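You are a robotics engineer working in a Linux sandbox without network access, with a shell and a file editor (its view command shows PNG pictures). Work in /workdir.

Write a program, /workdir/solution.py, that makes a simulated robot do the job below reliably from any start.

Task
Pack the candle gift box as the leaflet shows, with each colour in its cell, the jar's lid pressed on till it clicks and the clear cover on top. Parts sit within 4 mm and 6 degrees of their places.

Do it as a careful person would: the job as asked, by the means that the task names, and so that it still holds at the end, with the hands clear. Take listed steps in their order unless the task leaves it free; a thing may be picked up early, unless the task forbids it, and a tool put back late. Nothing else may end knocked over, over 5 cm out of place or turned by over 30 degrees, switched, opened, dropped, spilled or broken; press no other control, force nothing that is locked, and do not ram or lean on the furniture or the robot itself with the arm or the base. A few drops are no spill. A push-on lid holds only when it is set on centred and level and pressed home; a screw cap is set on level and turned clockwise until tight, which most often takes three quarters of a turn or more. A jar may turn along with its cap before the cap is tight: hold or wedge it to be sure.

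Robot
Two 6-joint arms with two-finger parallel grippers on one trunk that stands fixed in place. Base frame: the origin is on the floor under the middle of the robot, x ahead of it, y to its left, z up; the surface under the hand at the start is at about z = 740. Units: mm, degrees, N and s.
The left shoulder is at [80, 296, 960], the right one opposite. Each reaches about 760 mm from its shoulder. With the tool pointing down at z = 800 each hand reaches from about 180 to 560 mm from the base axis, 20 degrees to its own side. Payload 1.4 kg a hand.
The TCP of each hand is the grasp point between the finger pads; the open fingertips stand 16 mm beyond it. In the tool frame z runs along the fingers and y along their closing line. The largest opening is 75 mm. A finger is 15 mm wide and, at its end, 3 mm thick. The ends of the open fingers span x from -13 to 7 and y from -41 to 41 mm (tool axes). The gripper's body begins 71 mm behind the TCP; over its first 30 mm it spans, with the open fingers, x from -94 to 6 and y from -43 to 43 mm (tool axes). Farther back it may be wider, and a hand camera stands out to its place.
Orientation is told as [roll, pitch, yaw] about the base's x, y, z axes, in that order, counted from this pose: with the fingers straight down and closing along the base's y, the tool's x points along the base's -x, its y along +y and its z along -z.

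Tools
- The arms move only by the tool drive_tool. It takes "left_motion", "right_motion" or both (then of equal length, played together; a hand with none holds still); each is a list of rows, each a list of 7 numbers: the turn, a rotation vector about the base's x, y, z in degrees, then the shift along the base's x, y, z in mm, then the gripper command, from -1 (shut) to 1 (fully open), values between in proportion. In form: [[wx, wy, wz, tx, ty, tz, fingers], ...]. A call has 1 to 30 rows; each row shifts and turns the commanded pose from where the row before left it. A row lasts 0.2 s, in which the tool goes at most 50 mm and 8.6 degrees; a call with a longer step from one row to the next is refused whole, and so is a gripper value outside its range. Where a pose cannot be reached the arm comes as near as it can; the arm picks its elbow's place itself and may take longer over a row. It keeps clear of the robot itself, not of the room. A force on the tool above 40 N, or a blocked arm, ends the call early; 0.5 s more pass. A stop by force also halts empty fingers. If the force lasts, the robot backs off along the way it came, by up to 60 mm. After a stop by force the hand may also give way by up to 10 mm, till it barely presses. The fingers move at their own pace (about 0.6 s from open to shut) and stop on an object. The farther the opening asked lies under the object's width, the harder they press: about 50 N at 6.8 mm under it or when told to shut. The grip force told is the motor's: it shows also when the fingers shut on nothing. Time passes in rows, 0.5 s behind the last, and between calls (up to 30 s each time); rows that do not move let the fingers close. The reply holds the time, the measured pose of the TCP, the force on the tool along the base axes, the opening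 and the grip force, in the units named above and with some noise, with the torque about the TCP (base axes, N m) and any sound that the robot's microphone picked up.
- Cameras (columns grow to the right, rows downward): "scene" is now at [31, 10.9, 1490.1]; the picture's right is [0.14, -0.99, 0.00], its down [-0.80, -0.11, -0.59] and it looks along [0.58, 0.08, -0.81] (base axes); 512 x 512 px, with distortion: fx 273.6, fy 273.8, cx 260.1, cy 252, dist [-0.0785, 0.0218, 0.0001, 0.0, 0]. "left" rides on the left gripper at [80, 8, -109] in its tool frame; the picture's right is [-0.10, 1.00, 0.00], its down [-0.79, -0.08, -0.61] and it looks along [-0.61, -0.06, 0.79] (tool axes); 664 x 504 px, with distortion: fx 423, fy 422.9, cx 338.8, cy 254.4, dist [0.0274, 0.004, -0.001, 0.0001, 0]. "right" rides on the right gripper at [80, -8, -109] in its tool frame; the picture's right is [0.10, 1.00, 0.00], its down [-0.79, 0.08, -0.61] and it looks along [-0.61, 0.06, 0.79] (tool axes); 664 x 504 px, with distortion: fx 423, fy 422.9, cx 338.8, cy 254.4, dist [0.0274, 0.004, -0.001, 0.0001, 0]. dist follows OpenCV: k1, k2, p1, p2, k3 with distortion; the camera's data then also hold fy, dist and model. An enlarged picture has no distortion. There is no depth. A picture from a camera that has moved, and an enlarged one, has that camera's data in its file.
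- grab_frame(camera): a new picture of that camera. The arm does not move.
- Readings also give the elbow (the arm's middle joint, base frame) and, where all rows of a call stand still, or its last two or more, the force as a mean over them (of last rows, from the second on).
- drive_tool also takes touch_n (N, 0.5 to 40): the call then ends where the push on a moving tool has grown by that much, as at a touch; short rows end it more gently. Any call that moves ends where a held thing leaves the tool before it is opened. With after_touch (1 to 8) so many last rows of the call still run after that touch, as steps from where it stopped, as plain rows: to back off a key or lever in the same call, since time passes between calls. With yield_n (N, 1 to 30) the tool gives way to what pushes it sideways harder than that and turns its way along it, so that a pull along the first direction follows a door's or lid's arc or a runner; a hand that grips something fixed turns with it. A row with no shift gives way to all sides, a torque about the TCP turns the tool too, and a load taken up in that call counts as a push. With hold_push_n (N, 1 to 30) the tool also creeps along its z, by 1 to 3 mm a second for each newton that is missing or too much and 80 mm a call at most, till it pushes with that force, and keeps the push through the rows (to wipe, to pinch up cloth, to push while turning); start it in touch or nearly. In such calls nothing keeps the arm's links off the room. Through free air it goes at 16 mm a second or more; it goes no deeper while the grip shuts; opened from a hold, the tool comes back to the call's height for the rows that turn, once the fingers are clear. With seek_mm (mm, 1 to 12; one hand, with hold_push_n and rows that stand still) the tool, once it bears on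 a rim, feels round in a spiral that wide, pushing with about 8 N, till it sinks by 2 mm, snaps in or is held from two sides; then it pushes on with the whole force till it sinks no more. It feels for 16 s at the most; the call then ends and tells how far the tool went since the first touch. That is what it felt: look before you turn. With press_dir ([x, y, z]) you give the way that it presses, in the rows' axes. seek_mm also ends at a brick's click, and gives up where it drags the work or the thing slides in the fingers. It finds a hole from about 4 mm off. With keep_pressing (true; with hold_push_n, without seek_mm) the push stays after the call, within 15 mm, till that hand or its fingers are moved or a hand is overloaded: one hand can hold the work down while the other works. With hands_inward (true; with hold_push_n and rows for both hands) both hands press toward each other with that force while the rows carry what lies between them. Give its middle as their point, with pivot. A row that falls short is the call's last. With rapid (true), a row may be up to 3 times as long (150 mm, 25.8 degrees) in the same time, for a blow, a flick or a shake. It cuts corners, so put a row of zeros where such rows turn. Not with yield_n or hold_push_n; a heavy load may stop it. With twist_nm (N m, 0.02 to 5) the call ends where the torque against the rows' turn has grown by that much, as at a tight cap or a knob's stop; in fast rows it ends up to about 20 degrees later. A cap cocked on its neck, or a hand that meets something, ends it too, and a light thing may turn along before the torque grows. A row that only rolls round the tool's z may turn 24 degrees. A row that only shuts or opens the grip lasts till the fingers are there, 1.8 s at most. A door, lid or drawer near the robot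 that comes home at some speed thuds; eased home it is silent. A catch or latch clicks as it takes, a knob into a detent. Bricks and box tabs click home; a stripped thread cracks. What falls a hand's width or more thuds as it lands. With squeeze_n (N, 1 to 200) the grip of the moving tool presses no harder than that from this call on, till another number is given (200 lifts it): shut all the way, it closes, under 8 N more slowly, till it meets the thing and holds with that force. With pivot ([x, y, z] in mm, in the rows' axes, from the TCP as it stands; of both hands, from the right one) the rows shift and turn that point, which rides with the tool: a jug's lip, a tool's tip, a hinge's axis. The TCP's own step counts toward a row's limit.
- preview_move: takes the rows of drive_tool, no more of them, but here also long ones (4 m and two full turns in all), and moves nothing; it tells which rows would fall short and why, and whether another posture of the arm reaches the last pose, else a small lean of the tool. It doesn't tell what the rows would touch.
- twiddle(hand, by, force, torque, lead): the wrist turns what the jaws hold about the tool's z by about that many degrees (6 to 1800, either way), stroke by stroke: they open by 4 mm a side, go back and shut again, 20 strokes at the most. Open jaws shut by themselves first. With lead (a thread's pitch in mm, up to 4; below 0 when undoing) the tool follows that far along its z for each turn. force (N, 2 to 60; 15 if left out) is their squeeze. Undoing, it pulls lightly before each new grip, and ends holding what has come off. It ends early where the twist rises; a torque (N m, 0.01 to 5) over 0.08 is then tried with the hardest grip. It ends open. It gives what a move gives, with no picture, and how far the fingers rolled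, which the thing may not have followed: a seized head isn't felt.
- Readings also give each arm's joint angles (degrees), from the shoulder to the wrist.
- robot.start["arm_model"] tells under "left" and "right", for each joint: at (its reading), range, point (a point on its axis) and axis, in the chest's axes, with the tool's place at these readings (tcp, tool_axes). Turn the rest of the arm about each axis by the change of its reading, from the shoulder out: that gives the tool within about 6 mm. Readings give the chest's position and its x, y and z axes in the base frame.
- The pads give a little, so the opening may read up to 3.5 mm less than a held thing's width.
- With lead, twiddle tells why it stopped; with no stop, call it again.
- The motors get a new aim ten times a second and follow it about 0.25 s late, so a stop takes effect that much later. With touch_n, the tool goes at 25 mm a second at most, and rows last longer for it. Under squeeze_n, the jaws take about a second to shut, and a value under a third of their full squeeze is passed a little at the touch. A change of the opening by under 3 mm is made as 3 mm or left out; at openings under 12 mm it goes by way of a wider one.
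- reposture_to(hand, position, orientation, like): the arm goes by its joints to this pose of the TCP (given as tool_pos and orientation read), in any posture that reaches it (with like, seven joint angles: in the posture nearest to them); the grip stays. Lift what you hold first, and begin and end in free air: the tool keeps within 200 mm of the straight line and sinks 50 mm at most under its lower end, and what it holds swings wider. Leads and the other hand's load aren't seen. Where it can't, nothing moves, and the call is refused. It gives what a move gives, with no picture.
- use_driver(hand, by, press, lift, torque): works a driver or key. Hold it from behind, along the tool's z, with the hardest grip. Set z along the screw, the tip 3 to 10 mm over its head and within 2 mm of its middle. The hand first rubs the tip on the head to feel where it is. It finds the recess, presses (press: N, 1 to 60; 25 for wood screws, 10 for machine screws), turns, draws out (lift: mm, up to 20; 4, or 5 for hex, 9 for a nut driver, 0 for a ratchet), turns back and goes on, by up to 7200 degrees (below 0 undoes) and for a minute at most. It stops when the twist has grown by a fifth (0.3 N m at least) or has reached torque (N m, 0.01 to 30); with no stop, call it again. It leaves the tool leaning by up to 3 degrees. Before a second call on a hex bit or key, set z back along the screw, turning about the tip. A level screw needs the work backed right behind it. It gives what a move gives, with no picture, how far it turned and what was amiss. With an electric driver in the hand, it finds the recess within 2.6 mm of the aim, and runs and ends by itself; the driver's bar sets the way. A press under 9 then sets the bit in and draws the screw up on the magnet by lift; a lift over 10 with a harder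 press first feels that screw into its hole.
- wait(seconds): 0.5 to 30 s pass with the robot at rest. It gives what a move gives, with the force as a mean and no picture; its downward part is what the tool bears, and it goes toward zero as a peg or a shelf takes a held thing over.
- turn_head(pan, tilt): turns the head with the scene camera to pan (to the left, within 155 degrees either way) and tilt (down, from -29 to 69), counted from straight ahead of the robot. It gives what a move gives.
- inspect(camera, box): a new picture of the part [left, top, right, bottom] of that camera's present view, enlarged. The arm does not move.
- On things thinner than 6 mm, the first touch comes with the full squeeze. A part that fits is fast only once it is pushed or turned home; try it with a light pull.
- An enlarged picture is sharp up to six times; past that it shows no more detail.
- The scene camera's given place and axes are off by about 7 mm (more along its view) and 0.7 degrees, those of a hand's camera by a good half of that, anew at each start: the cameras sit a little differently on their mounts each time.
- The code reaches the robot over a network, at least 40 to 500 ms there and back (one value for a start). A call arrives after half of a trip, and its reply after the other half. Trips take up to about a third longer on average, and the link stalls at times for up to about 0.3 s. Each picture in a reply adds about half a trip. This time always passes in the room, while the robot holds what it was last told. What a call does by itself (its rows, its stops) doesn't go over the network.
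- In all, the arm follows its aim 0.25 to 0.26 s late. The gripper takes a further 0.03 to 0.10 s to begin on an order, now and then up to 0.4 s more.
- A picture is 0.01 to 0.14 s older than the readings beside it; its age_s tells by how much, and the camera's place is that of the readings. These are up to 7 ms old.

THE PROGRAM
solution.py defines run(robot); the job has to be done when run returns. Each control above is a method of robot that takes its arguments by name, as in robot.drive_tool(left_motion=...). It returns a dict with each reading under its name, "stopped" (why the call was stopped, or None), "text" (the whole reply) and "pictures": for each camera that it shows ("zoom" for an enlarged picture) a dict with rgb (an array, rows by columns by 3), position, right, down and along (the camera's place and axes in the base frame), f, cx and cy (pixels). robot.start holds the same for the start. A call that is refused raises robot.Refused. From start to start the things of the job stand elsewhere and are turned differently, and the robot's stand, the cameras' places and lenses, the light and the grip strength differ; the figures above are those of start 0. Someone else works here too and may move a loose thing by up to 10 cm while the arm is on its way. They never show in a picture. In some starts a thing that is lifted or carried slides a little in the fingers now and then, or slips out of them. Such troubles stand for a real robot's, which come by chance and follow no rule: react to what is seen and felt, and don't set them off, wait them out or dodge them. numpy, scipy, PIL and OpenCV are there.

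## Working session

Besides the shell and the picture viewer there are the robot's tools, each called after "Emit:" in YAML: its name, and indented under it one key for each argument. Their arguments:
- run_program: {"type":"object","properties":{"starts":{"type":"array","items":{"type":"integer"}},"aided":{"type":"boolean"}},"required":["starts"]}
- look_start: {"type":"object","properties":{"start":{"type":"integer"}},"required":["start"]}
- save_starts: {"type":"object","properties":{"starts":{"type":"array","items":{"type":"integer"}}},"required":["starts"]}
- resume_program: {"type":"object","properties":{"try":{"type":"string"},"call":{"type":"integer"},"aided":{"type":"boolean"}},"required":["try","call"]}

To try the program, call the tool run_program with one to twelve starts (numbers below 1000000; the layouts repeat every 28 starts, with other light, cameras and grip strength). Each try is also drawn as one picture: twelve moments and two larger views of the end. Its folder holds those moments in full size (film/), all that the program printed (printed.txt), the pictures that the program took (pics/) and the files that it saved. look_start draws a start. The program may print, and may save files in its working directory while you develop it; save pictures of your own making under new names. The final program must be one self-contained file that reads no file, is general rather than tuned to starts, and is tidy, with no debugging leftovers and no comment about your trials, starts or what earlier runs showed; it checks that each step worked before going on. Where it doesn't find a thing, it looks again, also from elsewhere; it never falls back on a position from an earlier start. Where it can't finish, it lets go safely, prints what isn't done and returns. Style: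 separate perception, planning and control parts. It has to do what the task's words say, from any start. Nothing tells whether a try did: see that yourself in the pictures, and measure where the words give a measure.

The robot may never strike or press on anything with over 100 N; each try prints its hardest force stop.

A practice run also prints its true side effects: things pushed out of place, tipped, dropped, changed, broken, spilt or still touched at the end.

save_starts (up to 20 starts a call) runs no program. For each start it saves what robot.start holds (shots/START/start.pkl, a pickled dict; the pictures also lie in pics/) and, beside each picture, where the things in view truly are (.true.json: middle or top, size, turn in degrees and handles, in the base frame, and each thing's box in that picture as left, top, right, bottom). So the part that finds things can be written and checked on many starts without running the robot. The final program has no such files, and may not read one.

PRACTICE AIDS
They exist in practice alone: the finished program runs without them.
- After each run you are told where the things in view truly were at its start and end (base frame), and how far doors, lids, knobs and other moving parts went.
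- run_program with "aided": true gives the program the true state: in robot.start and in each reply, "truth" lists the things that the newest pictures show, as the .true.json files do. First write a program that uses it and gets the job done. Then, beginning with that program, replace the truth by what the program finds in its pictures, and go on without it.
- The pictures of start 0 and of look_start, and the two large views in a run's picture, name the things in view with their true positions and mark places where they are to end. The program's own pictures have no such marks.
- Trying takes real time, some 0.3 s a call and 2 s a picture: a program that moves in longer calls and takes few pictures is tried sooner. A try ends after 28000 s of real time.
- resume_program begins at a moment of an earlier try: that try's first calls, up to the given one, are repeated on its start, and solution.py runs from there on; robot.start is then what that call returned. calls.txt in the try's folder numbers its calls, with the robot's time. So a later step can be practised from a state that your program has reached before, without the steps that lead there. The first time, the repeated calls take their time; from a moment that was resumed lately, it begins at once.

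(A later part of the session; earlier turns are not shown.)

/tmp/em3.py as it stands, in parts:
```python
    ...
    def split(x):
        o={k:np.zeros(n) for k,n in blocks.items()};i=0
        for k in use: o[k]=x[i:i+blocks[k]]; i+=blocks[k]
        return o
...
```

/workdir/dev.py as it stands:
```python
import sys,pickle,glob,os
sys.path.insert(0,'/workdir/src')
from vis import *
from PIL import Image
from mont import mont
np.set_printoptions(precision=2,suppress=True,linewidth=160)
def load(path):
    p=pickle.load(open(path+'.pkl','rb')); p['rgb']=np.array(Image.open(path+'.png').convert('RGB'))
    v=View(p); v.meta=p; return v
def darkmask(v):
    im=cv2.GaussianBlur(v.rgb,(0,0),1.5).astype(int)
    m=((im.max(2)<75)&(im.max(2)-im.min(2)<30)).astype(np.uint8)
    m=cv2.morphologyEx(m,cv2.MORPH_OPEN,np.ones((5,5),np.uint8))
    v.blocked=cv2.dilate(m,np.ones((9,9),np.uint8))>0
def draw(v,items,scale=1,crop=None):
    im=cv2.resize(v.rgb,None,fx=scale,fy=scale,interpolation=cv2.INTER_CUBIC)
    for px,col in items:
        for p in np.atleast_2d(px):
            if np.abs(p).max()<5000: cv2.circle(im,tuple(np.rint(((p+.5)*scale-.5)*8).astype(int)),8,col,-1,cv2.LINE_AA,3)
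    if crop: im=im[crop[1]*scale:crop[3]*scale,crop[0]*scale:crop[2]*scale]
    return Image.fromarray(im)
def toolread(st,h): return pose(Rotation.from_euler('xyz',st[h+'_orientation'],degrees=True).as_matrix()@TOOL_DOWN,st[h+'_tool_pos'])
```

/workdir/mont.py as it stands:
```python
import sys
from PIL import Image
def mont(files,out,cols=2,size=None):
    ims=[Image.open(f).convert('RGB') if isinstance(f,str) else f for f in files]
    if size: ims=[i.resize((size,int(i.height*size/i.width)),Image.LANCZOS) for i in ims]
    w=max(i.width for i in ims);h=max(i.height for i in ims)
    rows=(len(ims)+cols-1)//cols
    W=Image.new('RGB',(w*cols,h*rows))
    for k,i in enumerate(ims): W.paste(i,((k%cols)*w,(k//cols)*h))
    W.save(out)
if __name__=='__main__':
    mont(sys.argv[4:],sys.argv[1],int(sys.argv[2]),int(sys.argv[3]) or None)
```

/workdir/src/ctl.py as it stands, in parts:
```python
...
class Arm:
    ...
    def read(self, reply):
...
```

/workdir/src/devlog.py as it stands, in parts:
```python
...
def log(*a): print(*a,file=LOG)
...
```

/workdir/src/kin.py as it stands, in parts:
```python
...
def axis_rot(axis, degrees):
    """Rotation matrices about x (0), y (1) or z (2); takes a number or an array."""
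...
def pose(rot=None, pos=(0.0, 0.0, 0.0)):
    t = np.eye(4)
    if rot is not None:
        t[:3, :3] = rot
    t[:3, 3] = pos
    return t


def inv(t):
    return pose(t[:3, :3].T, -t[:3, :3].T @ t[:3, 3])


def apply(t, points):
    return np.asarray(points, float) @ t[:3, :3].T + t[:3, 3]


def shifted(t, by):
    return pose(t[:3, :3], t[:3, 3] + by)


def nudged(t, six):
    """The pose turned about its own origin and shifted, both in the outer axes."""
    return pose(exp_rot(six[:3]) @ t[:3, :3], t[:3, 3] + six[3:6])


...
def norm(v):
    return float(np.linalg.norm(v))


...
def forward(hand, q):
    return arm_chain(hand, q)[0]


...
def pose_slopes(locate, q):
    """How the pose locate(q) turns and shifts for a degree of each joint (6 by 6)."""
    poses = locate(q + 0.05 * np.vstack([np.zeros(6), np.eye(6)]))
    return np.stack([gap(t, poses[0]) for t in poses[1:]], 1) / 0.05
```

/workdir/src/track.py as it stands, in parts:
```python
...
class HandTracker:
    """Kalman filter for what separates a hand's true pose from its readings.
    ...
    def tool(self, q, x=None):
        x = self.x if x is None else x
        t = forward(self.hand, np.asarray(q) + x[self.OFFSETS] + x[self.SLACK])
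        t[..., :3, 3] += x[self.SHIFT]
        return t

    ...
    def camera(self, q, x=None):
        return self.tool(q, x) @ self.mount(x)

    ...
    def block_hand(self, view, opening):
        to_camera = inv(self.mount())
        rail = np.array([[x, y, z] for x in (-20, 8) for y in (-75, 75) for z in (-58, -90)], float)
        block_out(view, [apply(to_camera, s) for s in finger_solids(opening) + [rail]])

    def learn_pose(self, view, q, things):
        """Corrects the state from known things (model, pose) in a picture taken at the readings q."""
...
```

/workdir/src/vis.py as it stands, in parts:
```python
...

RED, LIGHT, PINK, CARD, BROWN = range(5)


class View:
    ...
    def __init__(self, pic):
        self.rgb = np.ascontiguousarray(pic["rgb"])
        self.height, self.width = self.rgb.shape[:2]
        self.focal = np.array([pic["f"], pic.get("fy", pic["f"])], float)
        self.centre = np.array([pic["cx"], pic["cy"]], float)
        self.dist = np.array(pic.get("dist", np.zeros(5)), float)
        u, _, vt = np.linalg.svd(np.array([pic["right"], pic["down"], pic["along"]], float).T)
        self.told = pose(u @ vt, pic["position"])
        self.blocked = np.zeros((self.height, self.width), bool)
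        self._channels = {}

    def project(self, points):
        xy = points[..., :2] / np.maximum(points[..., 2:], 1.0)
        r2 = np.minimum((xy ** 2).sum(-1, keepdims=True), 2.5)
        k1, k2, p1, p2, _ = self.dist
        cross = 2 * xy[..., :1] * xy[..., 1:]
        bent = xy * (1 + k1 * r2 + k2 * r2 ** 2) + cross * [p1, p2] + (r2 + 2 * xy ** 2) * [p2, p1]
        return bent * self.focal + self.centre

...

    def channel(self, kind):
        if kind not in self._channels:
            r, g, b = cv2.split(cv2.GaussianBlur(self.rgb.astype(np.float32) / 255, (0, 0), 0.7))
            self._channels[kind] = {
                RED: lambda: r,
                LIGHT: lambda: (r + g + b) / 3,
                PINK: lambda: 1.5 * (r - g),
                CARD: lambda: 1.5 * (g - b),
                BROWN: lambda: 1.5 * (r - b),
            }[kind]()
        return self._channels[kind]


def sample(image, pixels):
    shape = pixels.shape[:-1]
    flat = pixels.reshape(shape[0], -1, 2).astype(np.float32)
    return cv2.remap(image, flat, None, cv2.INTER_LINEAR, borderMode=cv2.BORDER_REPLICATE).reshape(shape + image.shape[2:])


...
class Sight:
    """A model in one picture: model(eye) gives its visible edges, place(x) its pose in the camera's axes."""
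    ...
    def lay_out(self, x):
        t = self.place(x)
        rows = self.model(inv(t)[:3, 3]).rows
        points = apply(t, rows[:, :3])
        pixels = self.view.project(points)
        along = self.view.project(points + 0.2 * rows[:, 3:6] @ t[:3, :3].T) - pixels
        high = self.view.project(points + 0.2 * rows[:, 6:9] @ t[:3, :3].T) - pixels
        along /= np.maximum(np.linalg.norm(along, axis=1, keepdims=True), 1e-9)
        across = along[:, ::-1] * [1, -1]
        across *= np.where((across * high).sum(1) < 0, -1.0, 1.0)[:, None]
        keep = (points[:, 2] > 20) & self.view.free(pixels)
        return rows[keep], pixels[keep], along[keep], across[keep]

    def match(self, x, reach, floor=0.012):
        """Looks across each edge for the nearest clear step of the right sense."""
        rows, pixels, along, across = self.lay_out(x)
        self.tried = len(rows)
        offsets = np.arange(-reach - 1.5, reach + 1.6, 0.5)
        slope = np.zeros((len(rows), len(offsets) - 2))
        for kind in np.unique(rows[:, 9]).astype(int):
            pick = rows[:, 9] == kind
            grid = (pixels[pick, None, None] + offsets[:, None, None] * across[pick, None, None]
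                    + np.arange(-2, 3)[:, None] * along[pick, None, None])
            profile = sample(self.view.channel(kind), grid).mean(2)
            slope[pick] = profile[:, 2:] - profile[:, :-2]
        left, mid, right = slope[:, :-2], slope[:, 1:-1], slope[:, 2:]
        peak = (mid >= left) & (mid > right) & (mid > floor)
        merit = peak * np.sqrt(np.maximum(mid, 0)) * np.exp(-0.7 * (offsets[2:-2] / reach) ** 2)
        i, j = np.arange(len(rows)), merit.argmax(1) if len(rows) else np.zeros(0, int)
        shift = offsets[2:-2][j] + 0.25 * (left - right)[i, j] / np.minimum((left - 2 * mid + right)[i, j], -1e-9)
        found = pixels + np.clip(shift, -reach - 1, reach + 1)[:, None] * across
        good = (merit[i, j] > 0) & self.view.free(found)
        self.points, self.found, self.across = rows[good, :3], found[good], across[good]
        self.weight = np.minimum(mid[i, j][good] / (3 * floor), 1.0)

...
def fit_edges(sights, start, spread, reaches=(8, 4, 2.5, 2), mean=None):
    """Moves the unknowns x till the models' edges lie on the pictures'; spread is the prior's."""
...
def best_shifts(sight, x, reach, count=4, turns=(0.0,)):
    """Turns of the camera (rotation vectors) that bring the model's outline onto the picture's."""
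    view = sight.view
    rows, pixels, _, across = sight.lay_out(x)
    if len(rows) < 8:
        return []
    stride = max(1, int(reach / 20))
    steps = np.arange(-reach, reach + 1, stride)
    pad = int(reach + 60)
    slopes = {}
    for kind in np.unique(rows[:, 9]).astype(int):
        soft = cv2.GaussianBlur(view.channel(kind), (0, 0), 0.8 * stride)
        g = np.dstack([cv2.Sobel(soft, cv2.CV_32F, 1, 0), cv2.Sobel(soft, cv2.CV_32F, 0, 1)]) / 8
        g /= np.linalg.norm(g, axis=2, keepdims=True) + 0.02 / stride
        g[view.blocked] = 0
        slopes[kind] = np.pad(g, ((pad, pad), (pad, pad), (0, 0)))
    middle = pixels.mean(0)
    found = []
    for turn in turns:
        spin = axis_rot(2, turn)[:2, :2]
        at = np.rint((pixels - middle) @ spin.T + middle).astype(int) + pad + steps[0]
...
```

View /tmp/m1.png

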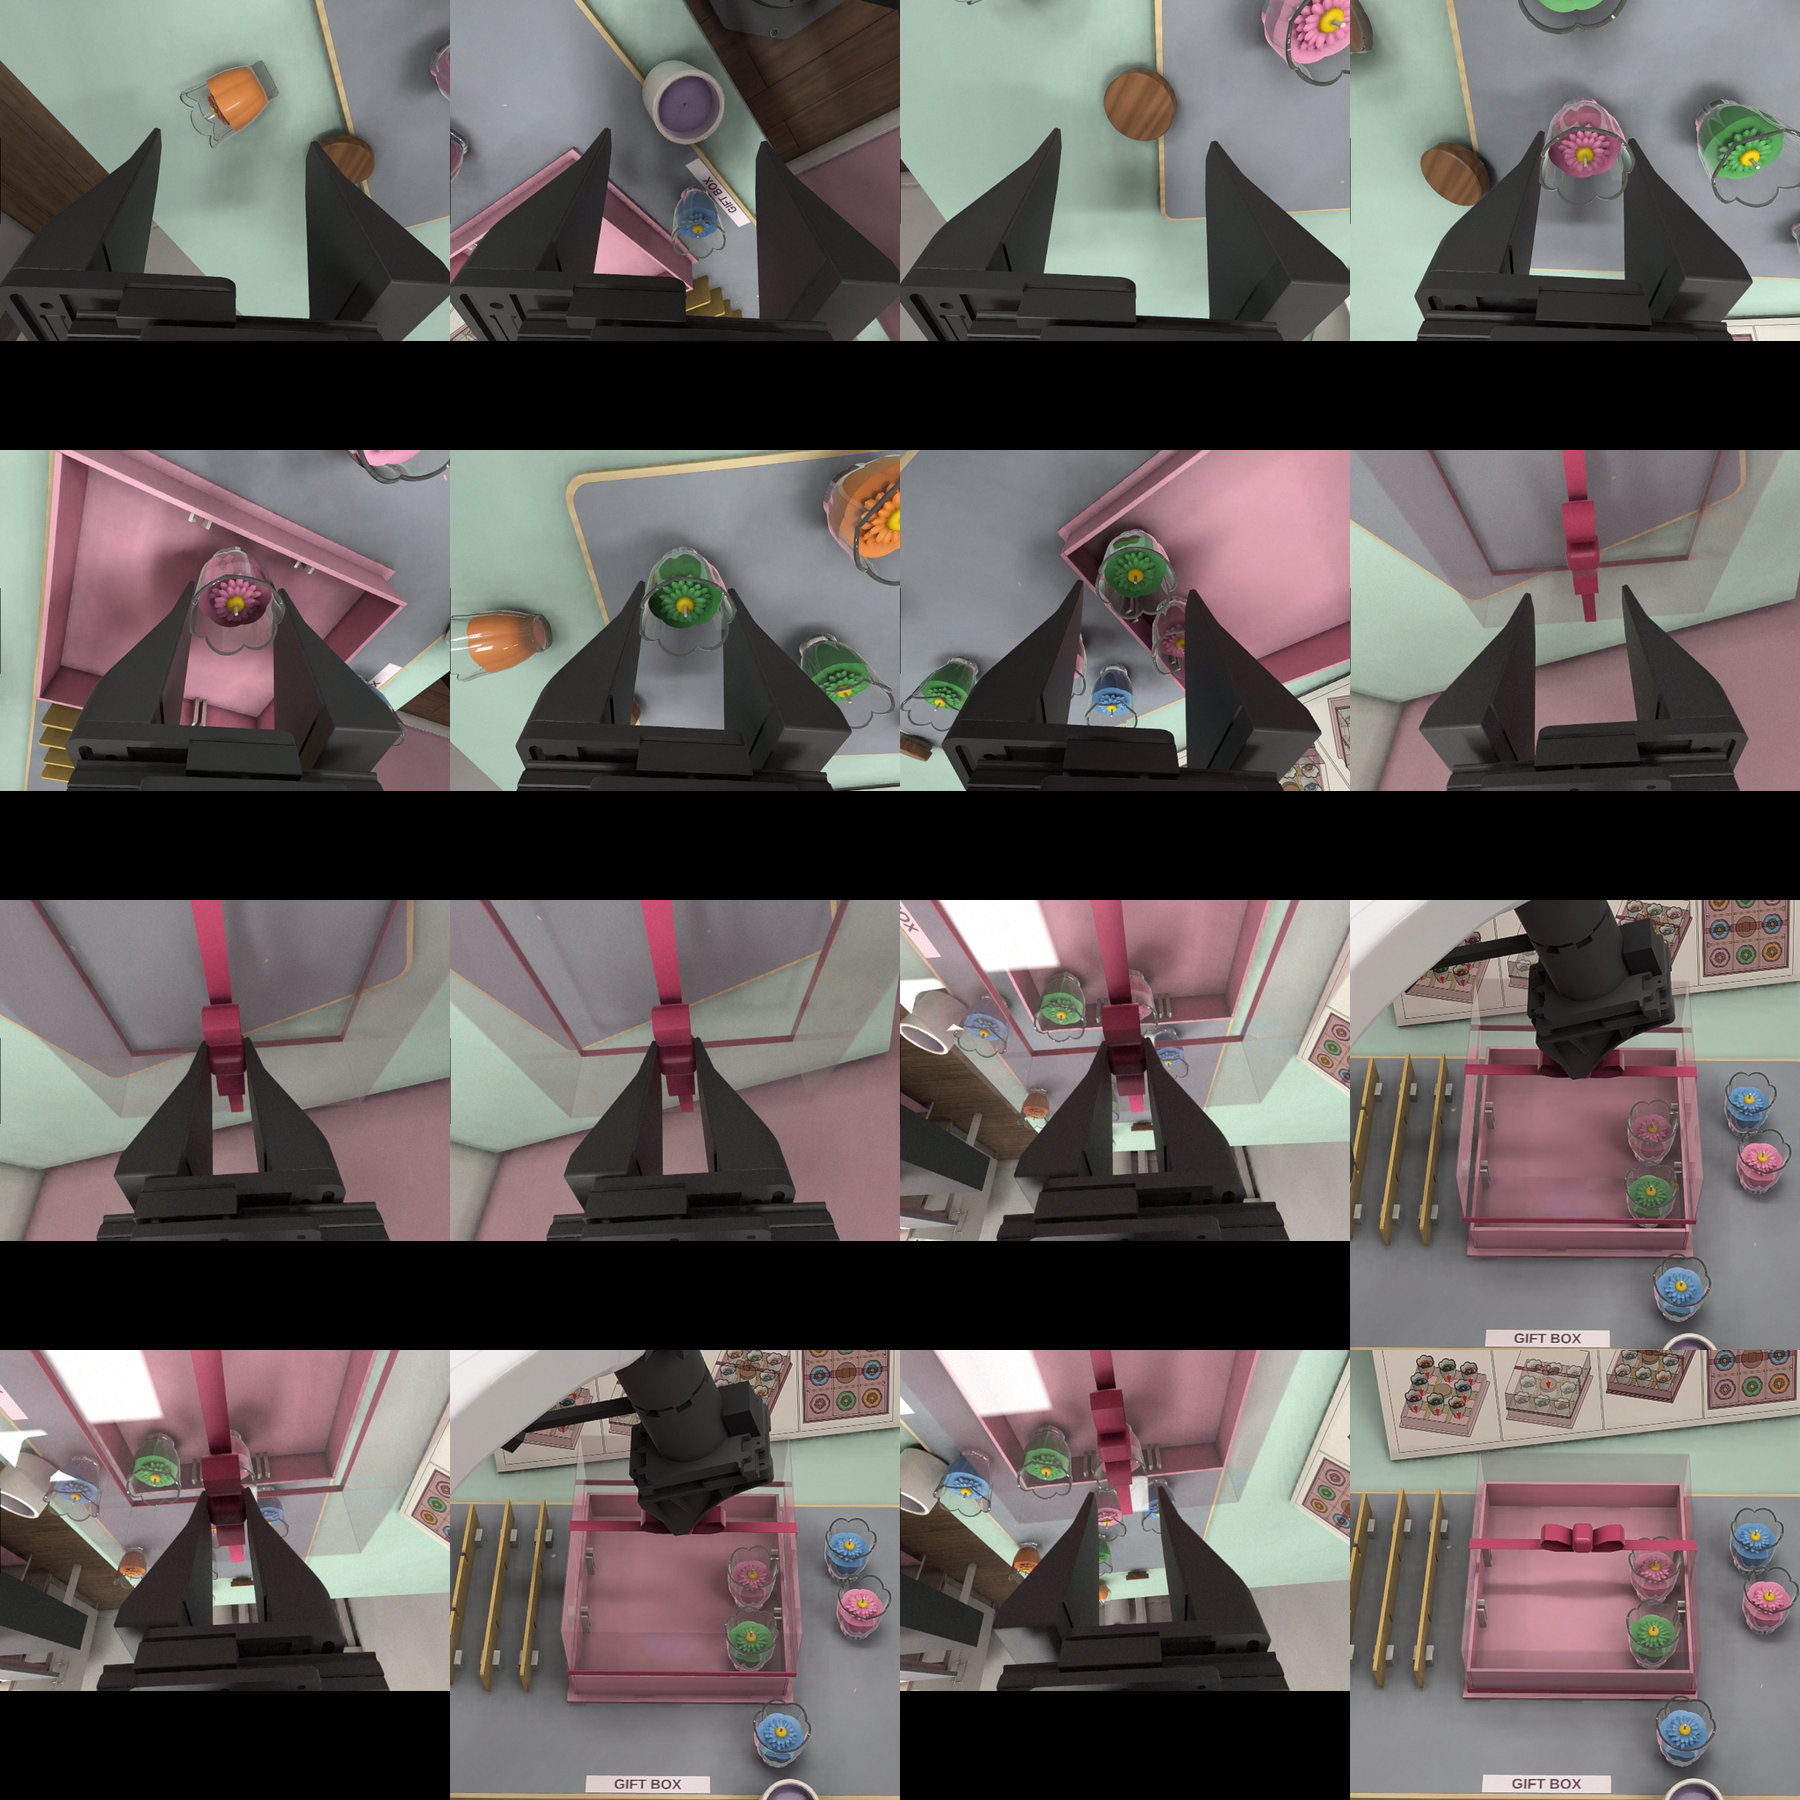

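```bash
cd /workdir
python3 - <<'EOF'
from dev import *
last=None
for f in sorted(glob.glob('runs/010_start2/v*.pkl')):
    p=pickle.load(open(f,'rb')); b=[t['centre'] for t in p['truth'] if 'blue' in t['name'] and t['centre'][0]<400]
    if b and b!=last: print(f,b,[ (h,a['clock'],forward(h,a['q'])[:3,3]) for h,a in p['arms'].items()]); last=b
    if f.split('/')[-1]<'v016': print(f.split('/')[-1],b,p['arms']['right']['clock'],forward('right',p['arms']['right']['q'])[:3,3])
P=[p for s in (2,10,13) for p in pickle.load(open(f'runs/010_start{s}/plays.pkl','rb'))]
for sel in ('stiff',None):
    X=[];Y=[]
    for p in P:
        if sel and p['tag']!=sel: continue
        J=pose_slopes(lambda a:forward(p['hand'],a),p['q']); J=np.vstack([J[:3],J[3:]*180/np.pi/1000])
        Y.append(-J.T@np.r_[p['T'],p['F']]); X.append(np.radians(p['aims'][-1]-p['q']))
    X=np.array(X);Y=np.array(Y)
    print(sel,len(X),[np.polyfit(X[:,j],Y[:,j],1).round(1) for j in range(6)],[np.corrcoef(X[:,j],Y[:,j])[0,1].round(2) for j in range(6)])
EOF
```

```text
runs/010_start2/v000_s_all.pkl [[330.0, 25.0, 776.0]] [('left', 4.7, array([198.79, 442.62, 960.01])), ('right', 7.5, array([ 200.49, -440.3 ,  961.6 ]))]
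v000_s_all.pkl [[330.0, 25.0, 776.0]] 7.5 [ 200.49 -440.3   961.6 ]
v001_sz_box.pkl [[330.0, 25.0, 776.0]] 7.5 [ 200.49 -440.3   961.6 ]
v002_sz_rack.pkl [[330.0, 25.0, 776.0]] 7.5 [ 200.49 -440.3   961.6 ]
v003_sz_leaf.pkl [[330.0, 25.0, 776.0]] 7.5 [ 200.49 -440.3   961.6 ]
v004_sz_tile.pkl [[330.0, 25.0, 776.0]] 7.5 [ 200.49 -440.3   961.6 ]
v005_sz_tile.pkl [[330.0, 25.0, 776.0]] 7.5 [ 200.49 -440.3   961.6 ]
v006_sz_tile.pkl [[330.0, 25.0, 776.0]] 7.5 [ 200.49 -440.3   961.6 ]
v007_sz_tile.pkl [[330.0, 25.0, 776.0]] 7.5 [ 200.49 -440.3   961.6 ]
v008_r_mount.pkl [[330.0, 25.0, 776.0]] 7.5 [ 200.49 -440.3   961.6 ]
v009_r_cal.pkl [[330.0, 25.0, 776.0]] 16.5 [371.12 -68.18 879.01]
v010_r_cal.pkl [[330.0, 25.0, 776.0]] 20.3 [424.  -91.8 867.3]
v011_r_cal.pkl [[330.0, 25.0, 776.0]] 25.0 [372.59 -41.61 865.39]
v012_r_peektul.pkl [[330.0, 25.0, 776.0]] 30.6 [ 388.63 -467.91  835.  ]
v013_r_peekjar.pkl [[330.0, 25.0, 776.0]] 36.0 [277.01 -65.69 846.51]
v014_r_peeklid.pkl [[330.0, 25.0, 776.0]] 41.3 [ 475.27 -415.09  816.79]
v015_r_tulhover.pkl [[330.0, 25.0, 776.0]] 46.0 [ 429.8  -329.59  841.4 ]
runs/010_start2/v035_l_cal.pkl [[338.0, -65.0, 776.0]] [('left', 168.6, array([372.8 ,  74.11, 865.02])), ('right', 154.7, array([ 196.  , -437.4 ,  960.98]))]
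stiff 18 [array([-81.3,  -0.1]), array([69.4,  0.2]), array([53.9,  0.1]), array([-6.9, -0. ]), array([0.6, 0.1]), array([-7.4, -0. ])] [np.float64(-0.46), np.float64(0.92), np.float64(0.71), np.float64(-0.08), np.float64(0.02), np.float64(-0.33)]
None 183 [array([-3.1, -0.1]), array([60.7,  0.1]), array([46.1,  0. ]), array([-15.6,  -0. ]), array([7.1, 0. ]), array([ 3.4, -0. ])] [np.float64(-0.03), np.float64(0.82), np.float64(0.58), np.float64(-0.16), np.float64(0.31), np.float64(0.14)]
```

```bash
cd /workdir/runs/010_start2 && ls film | head -20; python3 - <<'EOF'
import sys; sys.path.insert(0,'/workdir')
from PIL import Image; from mont import mont; import glob
fs=sorted(glob.glob('film/*.png'))[:12]
mont([Image.open(f).crop((170,190,430,340)).resize((390,225)) for f in fs],'/tmp/m1.png',4)
EOF
```

```text
00_0s.png
01_17s.png
02_31s.png
03_49s.png
04_67s.png
05_88s.png
06_104s.png
07_126s.png
08_143s.png
09_174s.png
10_197s.png
11_223s.png
```

View /tmp/m1.png

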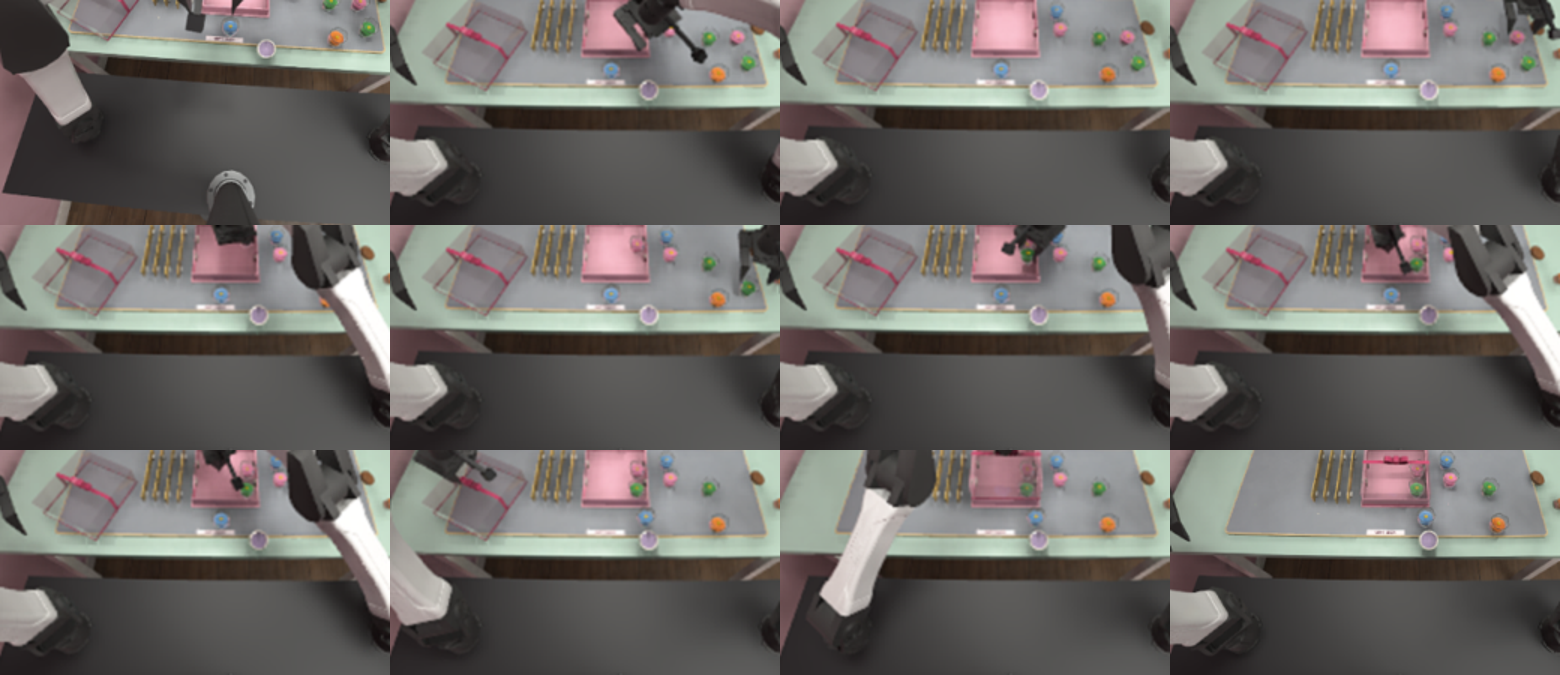

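```bash
cd /workdir && python3 - <<'EOF'
import re
t=open('src/vis.py').read()
t=t.replace('''RED, LIGHT, PINK, CARD, BROWN = range(5)
''','''# How an edge shows: the weights of red, green and blue, and for a dark line half its width in mm.
RED, LIGHT, PINK, CARD, ORANGE, GREEN, BLUE, ANY, WIRE, TRIM = range(10)
LOOKS = np.array([[1, 0, 0, 0], [0.33, 0.33, 0.33, 0], [1.5, -1.5, 0, 0], [0, 1.5, -1.5, 0], [1, 0, -1, 0],
                  [-0.6, 1.2, -0.6, 0], [-1.2, 0, 1.2, 0], [0.45, 0.45, 0.45, 0], [0.6, 0.6, 0.6, 1.3], [0, 0.6, 0, 2.6]],
                 np.float32)
''')
t=t.replace('''        self._channels = {}
''','''        self.soft = cv2.GaussianBlur(self.rgb.astype(np.float32) / 255, (0, 0), 0.7)
''')
a=t.index('    def channel(self, kind):'); b=t.index('def sample(image')
t=t[:a].rstrip()+'\n\n\n'+t[b:]
t=t.replace('''    shape = pixels.shape[:-1]
    flat =''','''    shape = pixels.shape[:-1]
    if not pixels.size:
        return np.zeros(shape + image.shape[2:], np.float32)
    flat =''')
t=t.replace('''        return rows[keep], pixels[keep], along[keep], across[keep]
''','''        self.scale = self.view.focal[0] / points[keep, 2]
        return rows[keep], pixels[keep], along[keep], across[keep]

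    def response(self, kinds, pixels, along, across, offsets):
        """How much the picture looks like each edge at these offsets across it."""
        grid = (pixels[:, None, None] + offsets[:, None, None] * across[:, None, None]
                + np.arange(-2, 3)[:, None] * along[:, None, None])
        profile = sample(self.view.soft, grid).mean(2)
        looks = LOOKS[kinds]
        step = (profile[:, 2:] - profile[:, :-2]) * looks[:, None, :3]
        result = np.where((kinds == ANY)[:, None], np.linalg.norm(step, axis=2), step.sum(2))
        line = looks[:, 3] > 0
        aside = (np.maximum(looks[:, 3] * self.scale, 1.8)[:, None] * across)[line, None, None]
        sides = np.minimum(*(sample(self.view.soft, grid[line] + s * aside).mean(2) for s in (1, -1)))
        result[line] = ((sides - profile[line]) * looks[line, None, :3]).max(2)[:, 1:-1]
        return result
''')
a=t.index('        slope = np.zeros((len(rows), len(offsets) - 2))'); b=t.index('        left, mid, right')
t=t[:a]+'        slope = self.response(rows[:, 9].astype(int), pixels, along, across, offsets)\n'+t[b:]
t=t.replace('''        soft = cv2.GaussianBlur(view.channel(kind), (0, 0), 0.8 * stride)
''','''        soft = cv2.GaussianBlur(view.soft @ LOOKS[kind, :3], (0, 0), 0.8 * stride)
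''')
t=t.replace('''    rows, pixels, _, across = sight.lay_out(x)
    if len(rows) < 8:''','''    rows, pixels, _, across = sight.lay_out(x)
    rows, pixels, across = (v[rows[:, 9] < ANY] for v in (rows, pixels, across))
    if len(rows) < 8:''')
open('src/vis.py','w').write(t)
EOF
cat >> dev.py <<'EOF'
from track import *
def tracker_of(v,h):
    t=HandTracker(h); a=v.meta['arms'][h]; t.x=a['x'].copy(); t.cov=a['cov'].copy(); return t,a
def handcam(v,learn=True):
    h=v.meta['cam']; t,a=tracker_of(v,h); t.block_hand(v,a['opening'])
    box=(v.meta.get('extra') or {}).get('box')
    if learn and box is not None: v.fit=t.learn_pose(v,a['q'],[(box_edges,box)])
    v.tracker=t; v.tool=t.tool(a['q']); return t.camera(a['q'])
def truth(v,key): return [t for t in v.meta['truth'] if key in t['name']]
def show(sight,x,scale=2,pad=25,found=True):
    rows,px,_,_=sight.lay_out(x)
    lo=np.maximum(px.min(0)-pad,0).astype(int); hi=(px.max(0)+pad).astype(int)
    return draw(sight.view,[(px,(0,255,255))]+([(sight.found,(255,0,0))] if found else []),scale,(*lo,*hi))
def tiles(ims,out,cols,size=400):
    res=[]
    for im in ims:
        s=size/max(im.size); res.append(im.resize((int(im.width*s),int(im.height*s)),Image.LANCZOS))
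    mont(res,out,cols)
EOF
cat > /tmp/a.py <<'EOF'
import sys; sys.path.insert(0,'/workdir')
from dev import *
def scene_fit(v,box):
    s=Sight(v,box_edges,lambda x: inv(nudged(v.told,x))@box)
    sp=[.7,.7,.7,7,7,7]
    fits=[fit_edges([s],np.r_[-v.told[:3,:3]@w,0,0,0],sp,(12,8,5,3,2,2)) for w in best_shifts(s,np.zeros(6),60,3,(-1,0,1))]
    f=max(fits,key=lambda f:f.score); return f
def rectify(v,cam,frame,lo,hi,res):
    xs=np.arange(lo[0],hi[0],res); ys=np.arange(lo[1],hi[1],res)
    G=np.stack(np.meshgrid(xs[::-1],ys[::-1],indexing='ij'),-1); P=np.concatenate([G,np.zeros(G.shape[:2]+(1,))],-1)
    return sample(v.rgb,v.project(apply(inv(cam)@frame,P)))
if __name__=='__main__':
  ims=[]
  for st in (2,10,13):
    d=f'runs/010_start{st}/'
    v=load(d+'v001_sz_box'); box=v.meta['extra']['box']; f=scene_fit(v,box); print(f.x,f.share,np.sqrt(np.diag(np.linalg.inv(f.info))))
    w=load(d+'v000_s_all'); cam=nudged(w.told,f.x)
    im=rectify(w,cam,shifted(box,[0,0,-9]),(-350,-800),(650,900),2).copy()
    for y in range(-800,900,100): cv2.line(im,((900-y)//2,0),((900-y)//2,15 if y else 40),(255,0,0),1)
    for x in range(-300,650,100): cv2.line(im,(0,(650-x)//2),(15 if x else 40,(650-x)//2),(255,0,0),1)
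    ims.append(Image.fromarray(im))
    if st!=13:
        l=load(d+'v003_sz_leaf'); ims.append(Image.fromarray(l.rgb))
  mont(ims,'/tmp/m1.png',2)
EOF
python3 /tmp/a.py
```

```text
[-0.26 -0.03  0.28 -5.04  3.66 -2.28] 0.7370796982361603 [0.1  0.08 0.04 0.86 1.42 0.82]
[-0.24 -0.73  0.46  0.9   2.03  1.9 ] 0.7131820714796673 [0.12 0.09 0.05 0.99 1.7  0.94]
[ -0.39  -0.68   0.09  13.24   4.55 -12.96] 0.830627064861816 [0.1  0.06 0.04 0.72 1.33 0.74]
```

View /tmp/m1.png

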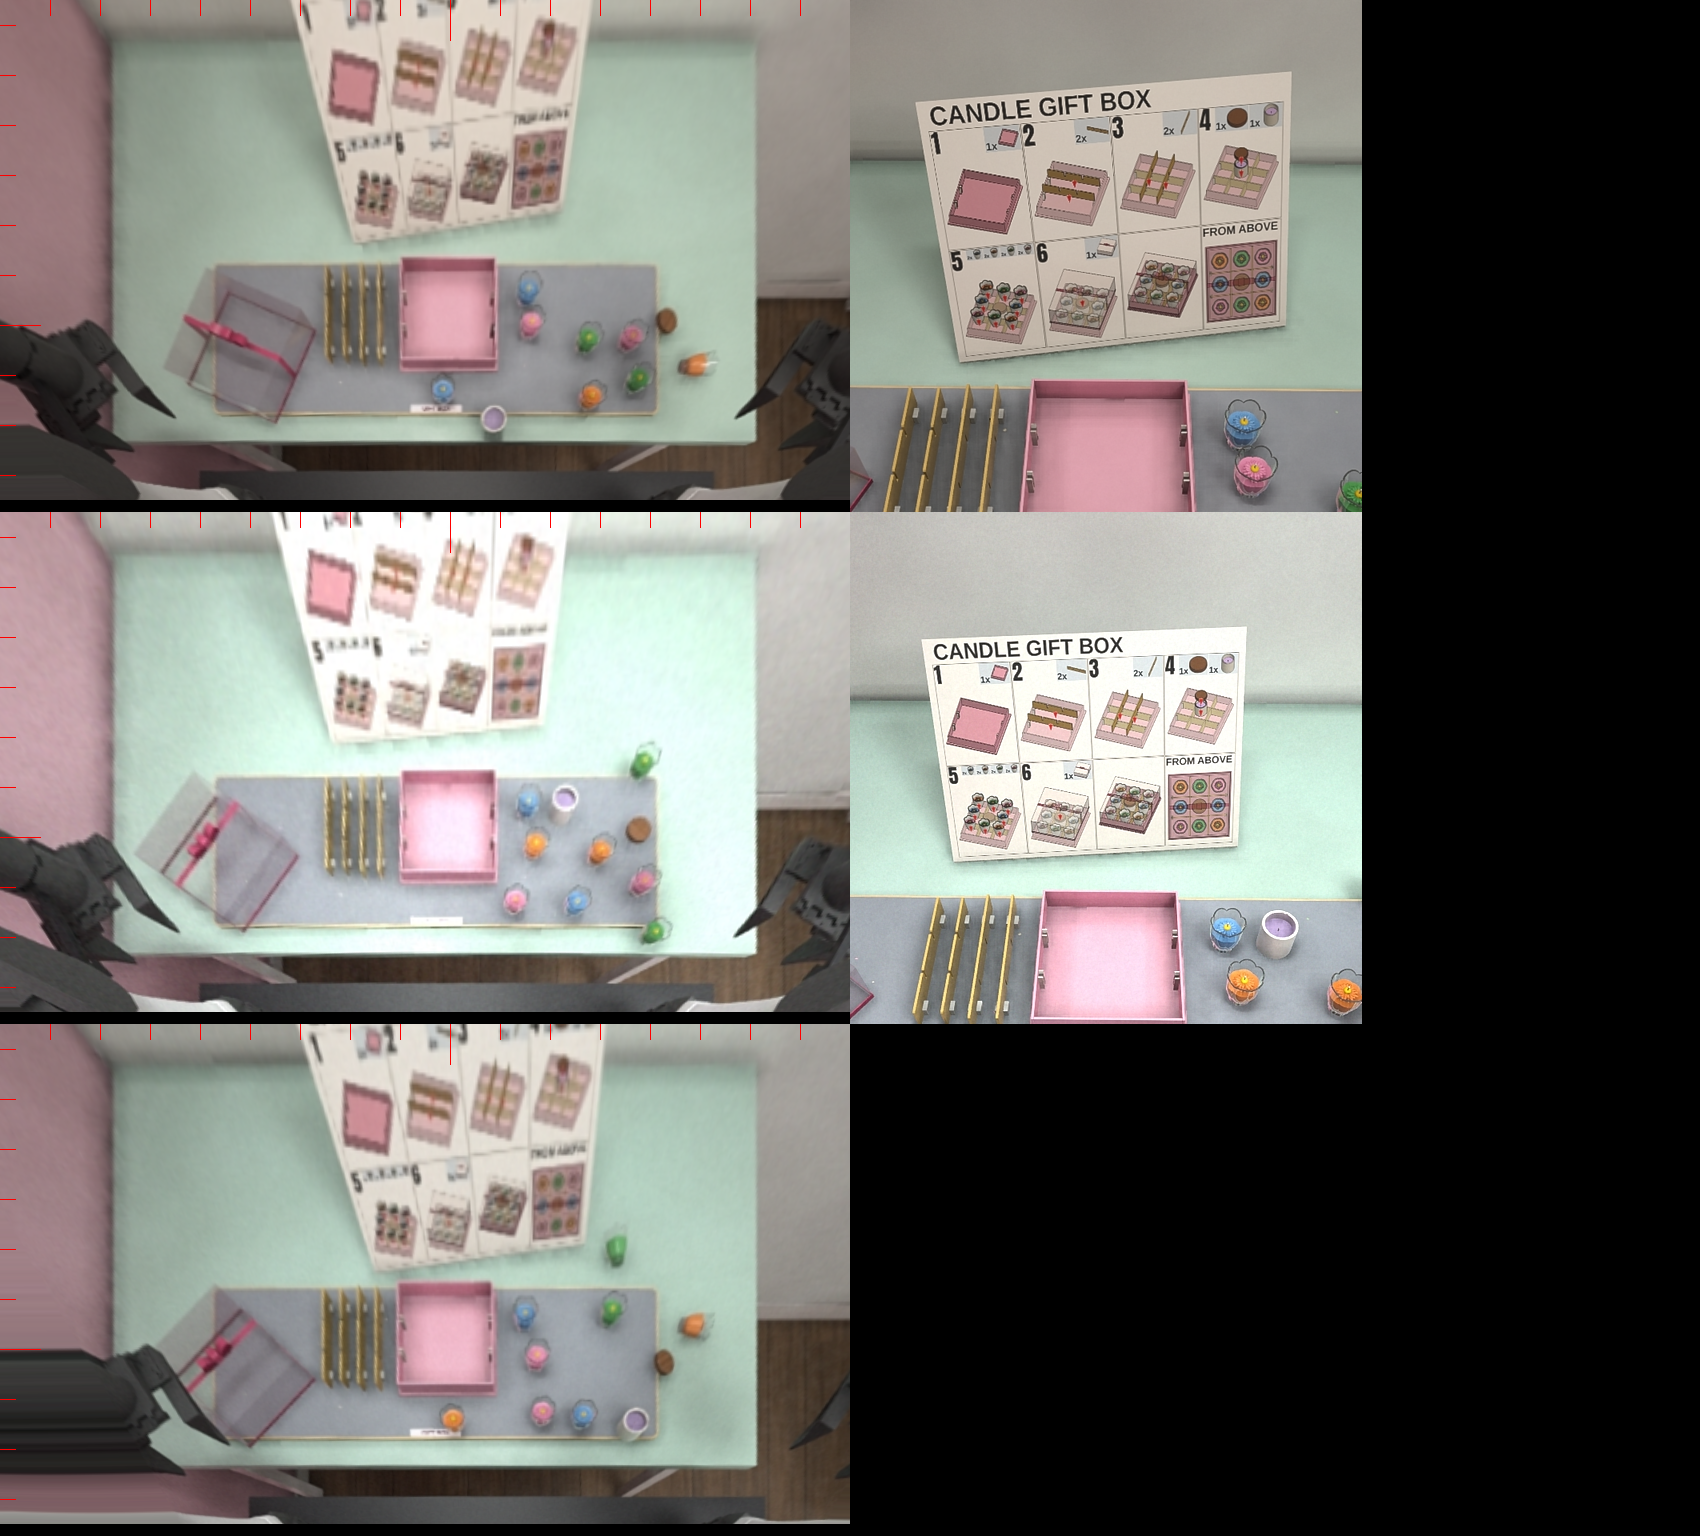

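```bash
cd /workdir && cp /tmp/a.py devscene.py && cat > /tmp/b.py <<'EOF'
import sys; sys.path.insert(0,'/workdir')
from devscene import *
from scipy.optimize import least_squares
d='runs/010_start2/'
v=load(d+'v001_sz_box'); box=v.meta['extra']['box']; f=scene_fit(v,box)
l=load(d+'v003_sz_leaf'); cam=nudged(l.told,f.x)
px=np.array([(66,102),(441,71.5),(436,326),(110.5,361)])
def fr(p): return box@pose(axis_rot(2,p[2])@axis_rot(1,-p[3]),(p[0],p[1],p[6]))
def res(p):
    P=np.array([[p[5],p[4],0],[p[5],-p[4],0],[0,-p[4],0],[0,p[4],0]])
    return np.r_[(l.project(apply(inv(cam)@fr(p),P))-px).ravel(),(p[6]+7)]
r=least_squares(res,[200,0,0,57,212,300,-7]); print(r.x,r.fun)
im=rectify(l,cam,fr(r.x),(-10,-220),(310,220),0.3).copy()
for y in range(-220,220,10): cv2.line(im,(int((220-y)/.3),0),(int((220-y)/.3),10 if y%50 else 25),(255,0,0),1); cv2.line(im,(int((220-y)/.3),1066),(int((220-y)/.3),1056 if y%50 else 1041),(255,0,0),1)
for x in range(-10,310,10): cv2.line(im,(1466,int((310-x)/.3)),(1456 if x%50 else 1441,int((310-x)/.3)),(255,0,0),1)
Image.fromarray(im).save('/tmp/m1.png')
g=im.mean(2)
def mins(p,lo,thr):
    from scipy.signal import find_peaks
    return [round(lo-0.3*(i+1),1) for i in find_peaks(-p,prominence=thr)[0]]
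print('y',mins(np.percentile(g[200:950],70,axis=0),220,8)); print('x',mins(np.percentile(g[:,100:1350],75,axis=1),310,8))
EOF
python3 /tmp/b.py
python3 - <<'EOF'
import sys; sys.path.insert(0,'/workdir')
from dev import *
ims=[]
for f,c in (('runs/010_start2/v012_r_peektul',(250,70,420,230)),('runs/010_start13/'+[os.path.basename(p)[:-4] for p in sorted(glob.glob('/workdir/runs/010_start13/v*peektul.png'))][0],None),('runs/010_start13/'+[os.path.basename(p)[:-4] for p in sorted(glob.glob('/workdir/runs/010_start13/v*peektul.png'))][1],None),('runs/010_start2/v022_r_tulafter',(250,60,440,280))):
    im=Image.open('/workdir/'+f+'.png'); ims.append(im.crop(c or (220,60,460,280)))
tiles(ims,'/tmp/m2.png',4,450)
EOF
```

```text
[191.1  -19.91   8.81  59.7  210.51 301.35  -7.  ] [ 0.41 -0.23  0.16  0.17 -0.22 -0.47 -0.44  0.53 -0.  ]
y [np.float64(202.6), np.float64(168.7), np.float64(160.6), np.float64(140.2), np.float64(102.1), np.float64(38.5), np.float64(0.4), np.float64(-70.1), np.float64(-100.7), np.float64(-142.7), np.float64(-152.0), np.float64(-159.5), np.float64(-170.6), np.float64(-201.2)]
x [np.float64(270.7), np.float64(192.1), np.float64(138.7), np.float64(74.5), np.float64(58.6), np.float64(53.2), np.float64(7.0), np.float64(-1.1)]
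```

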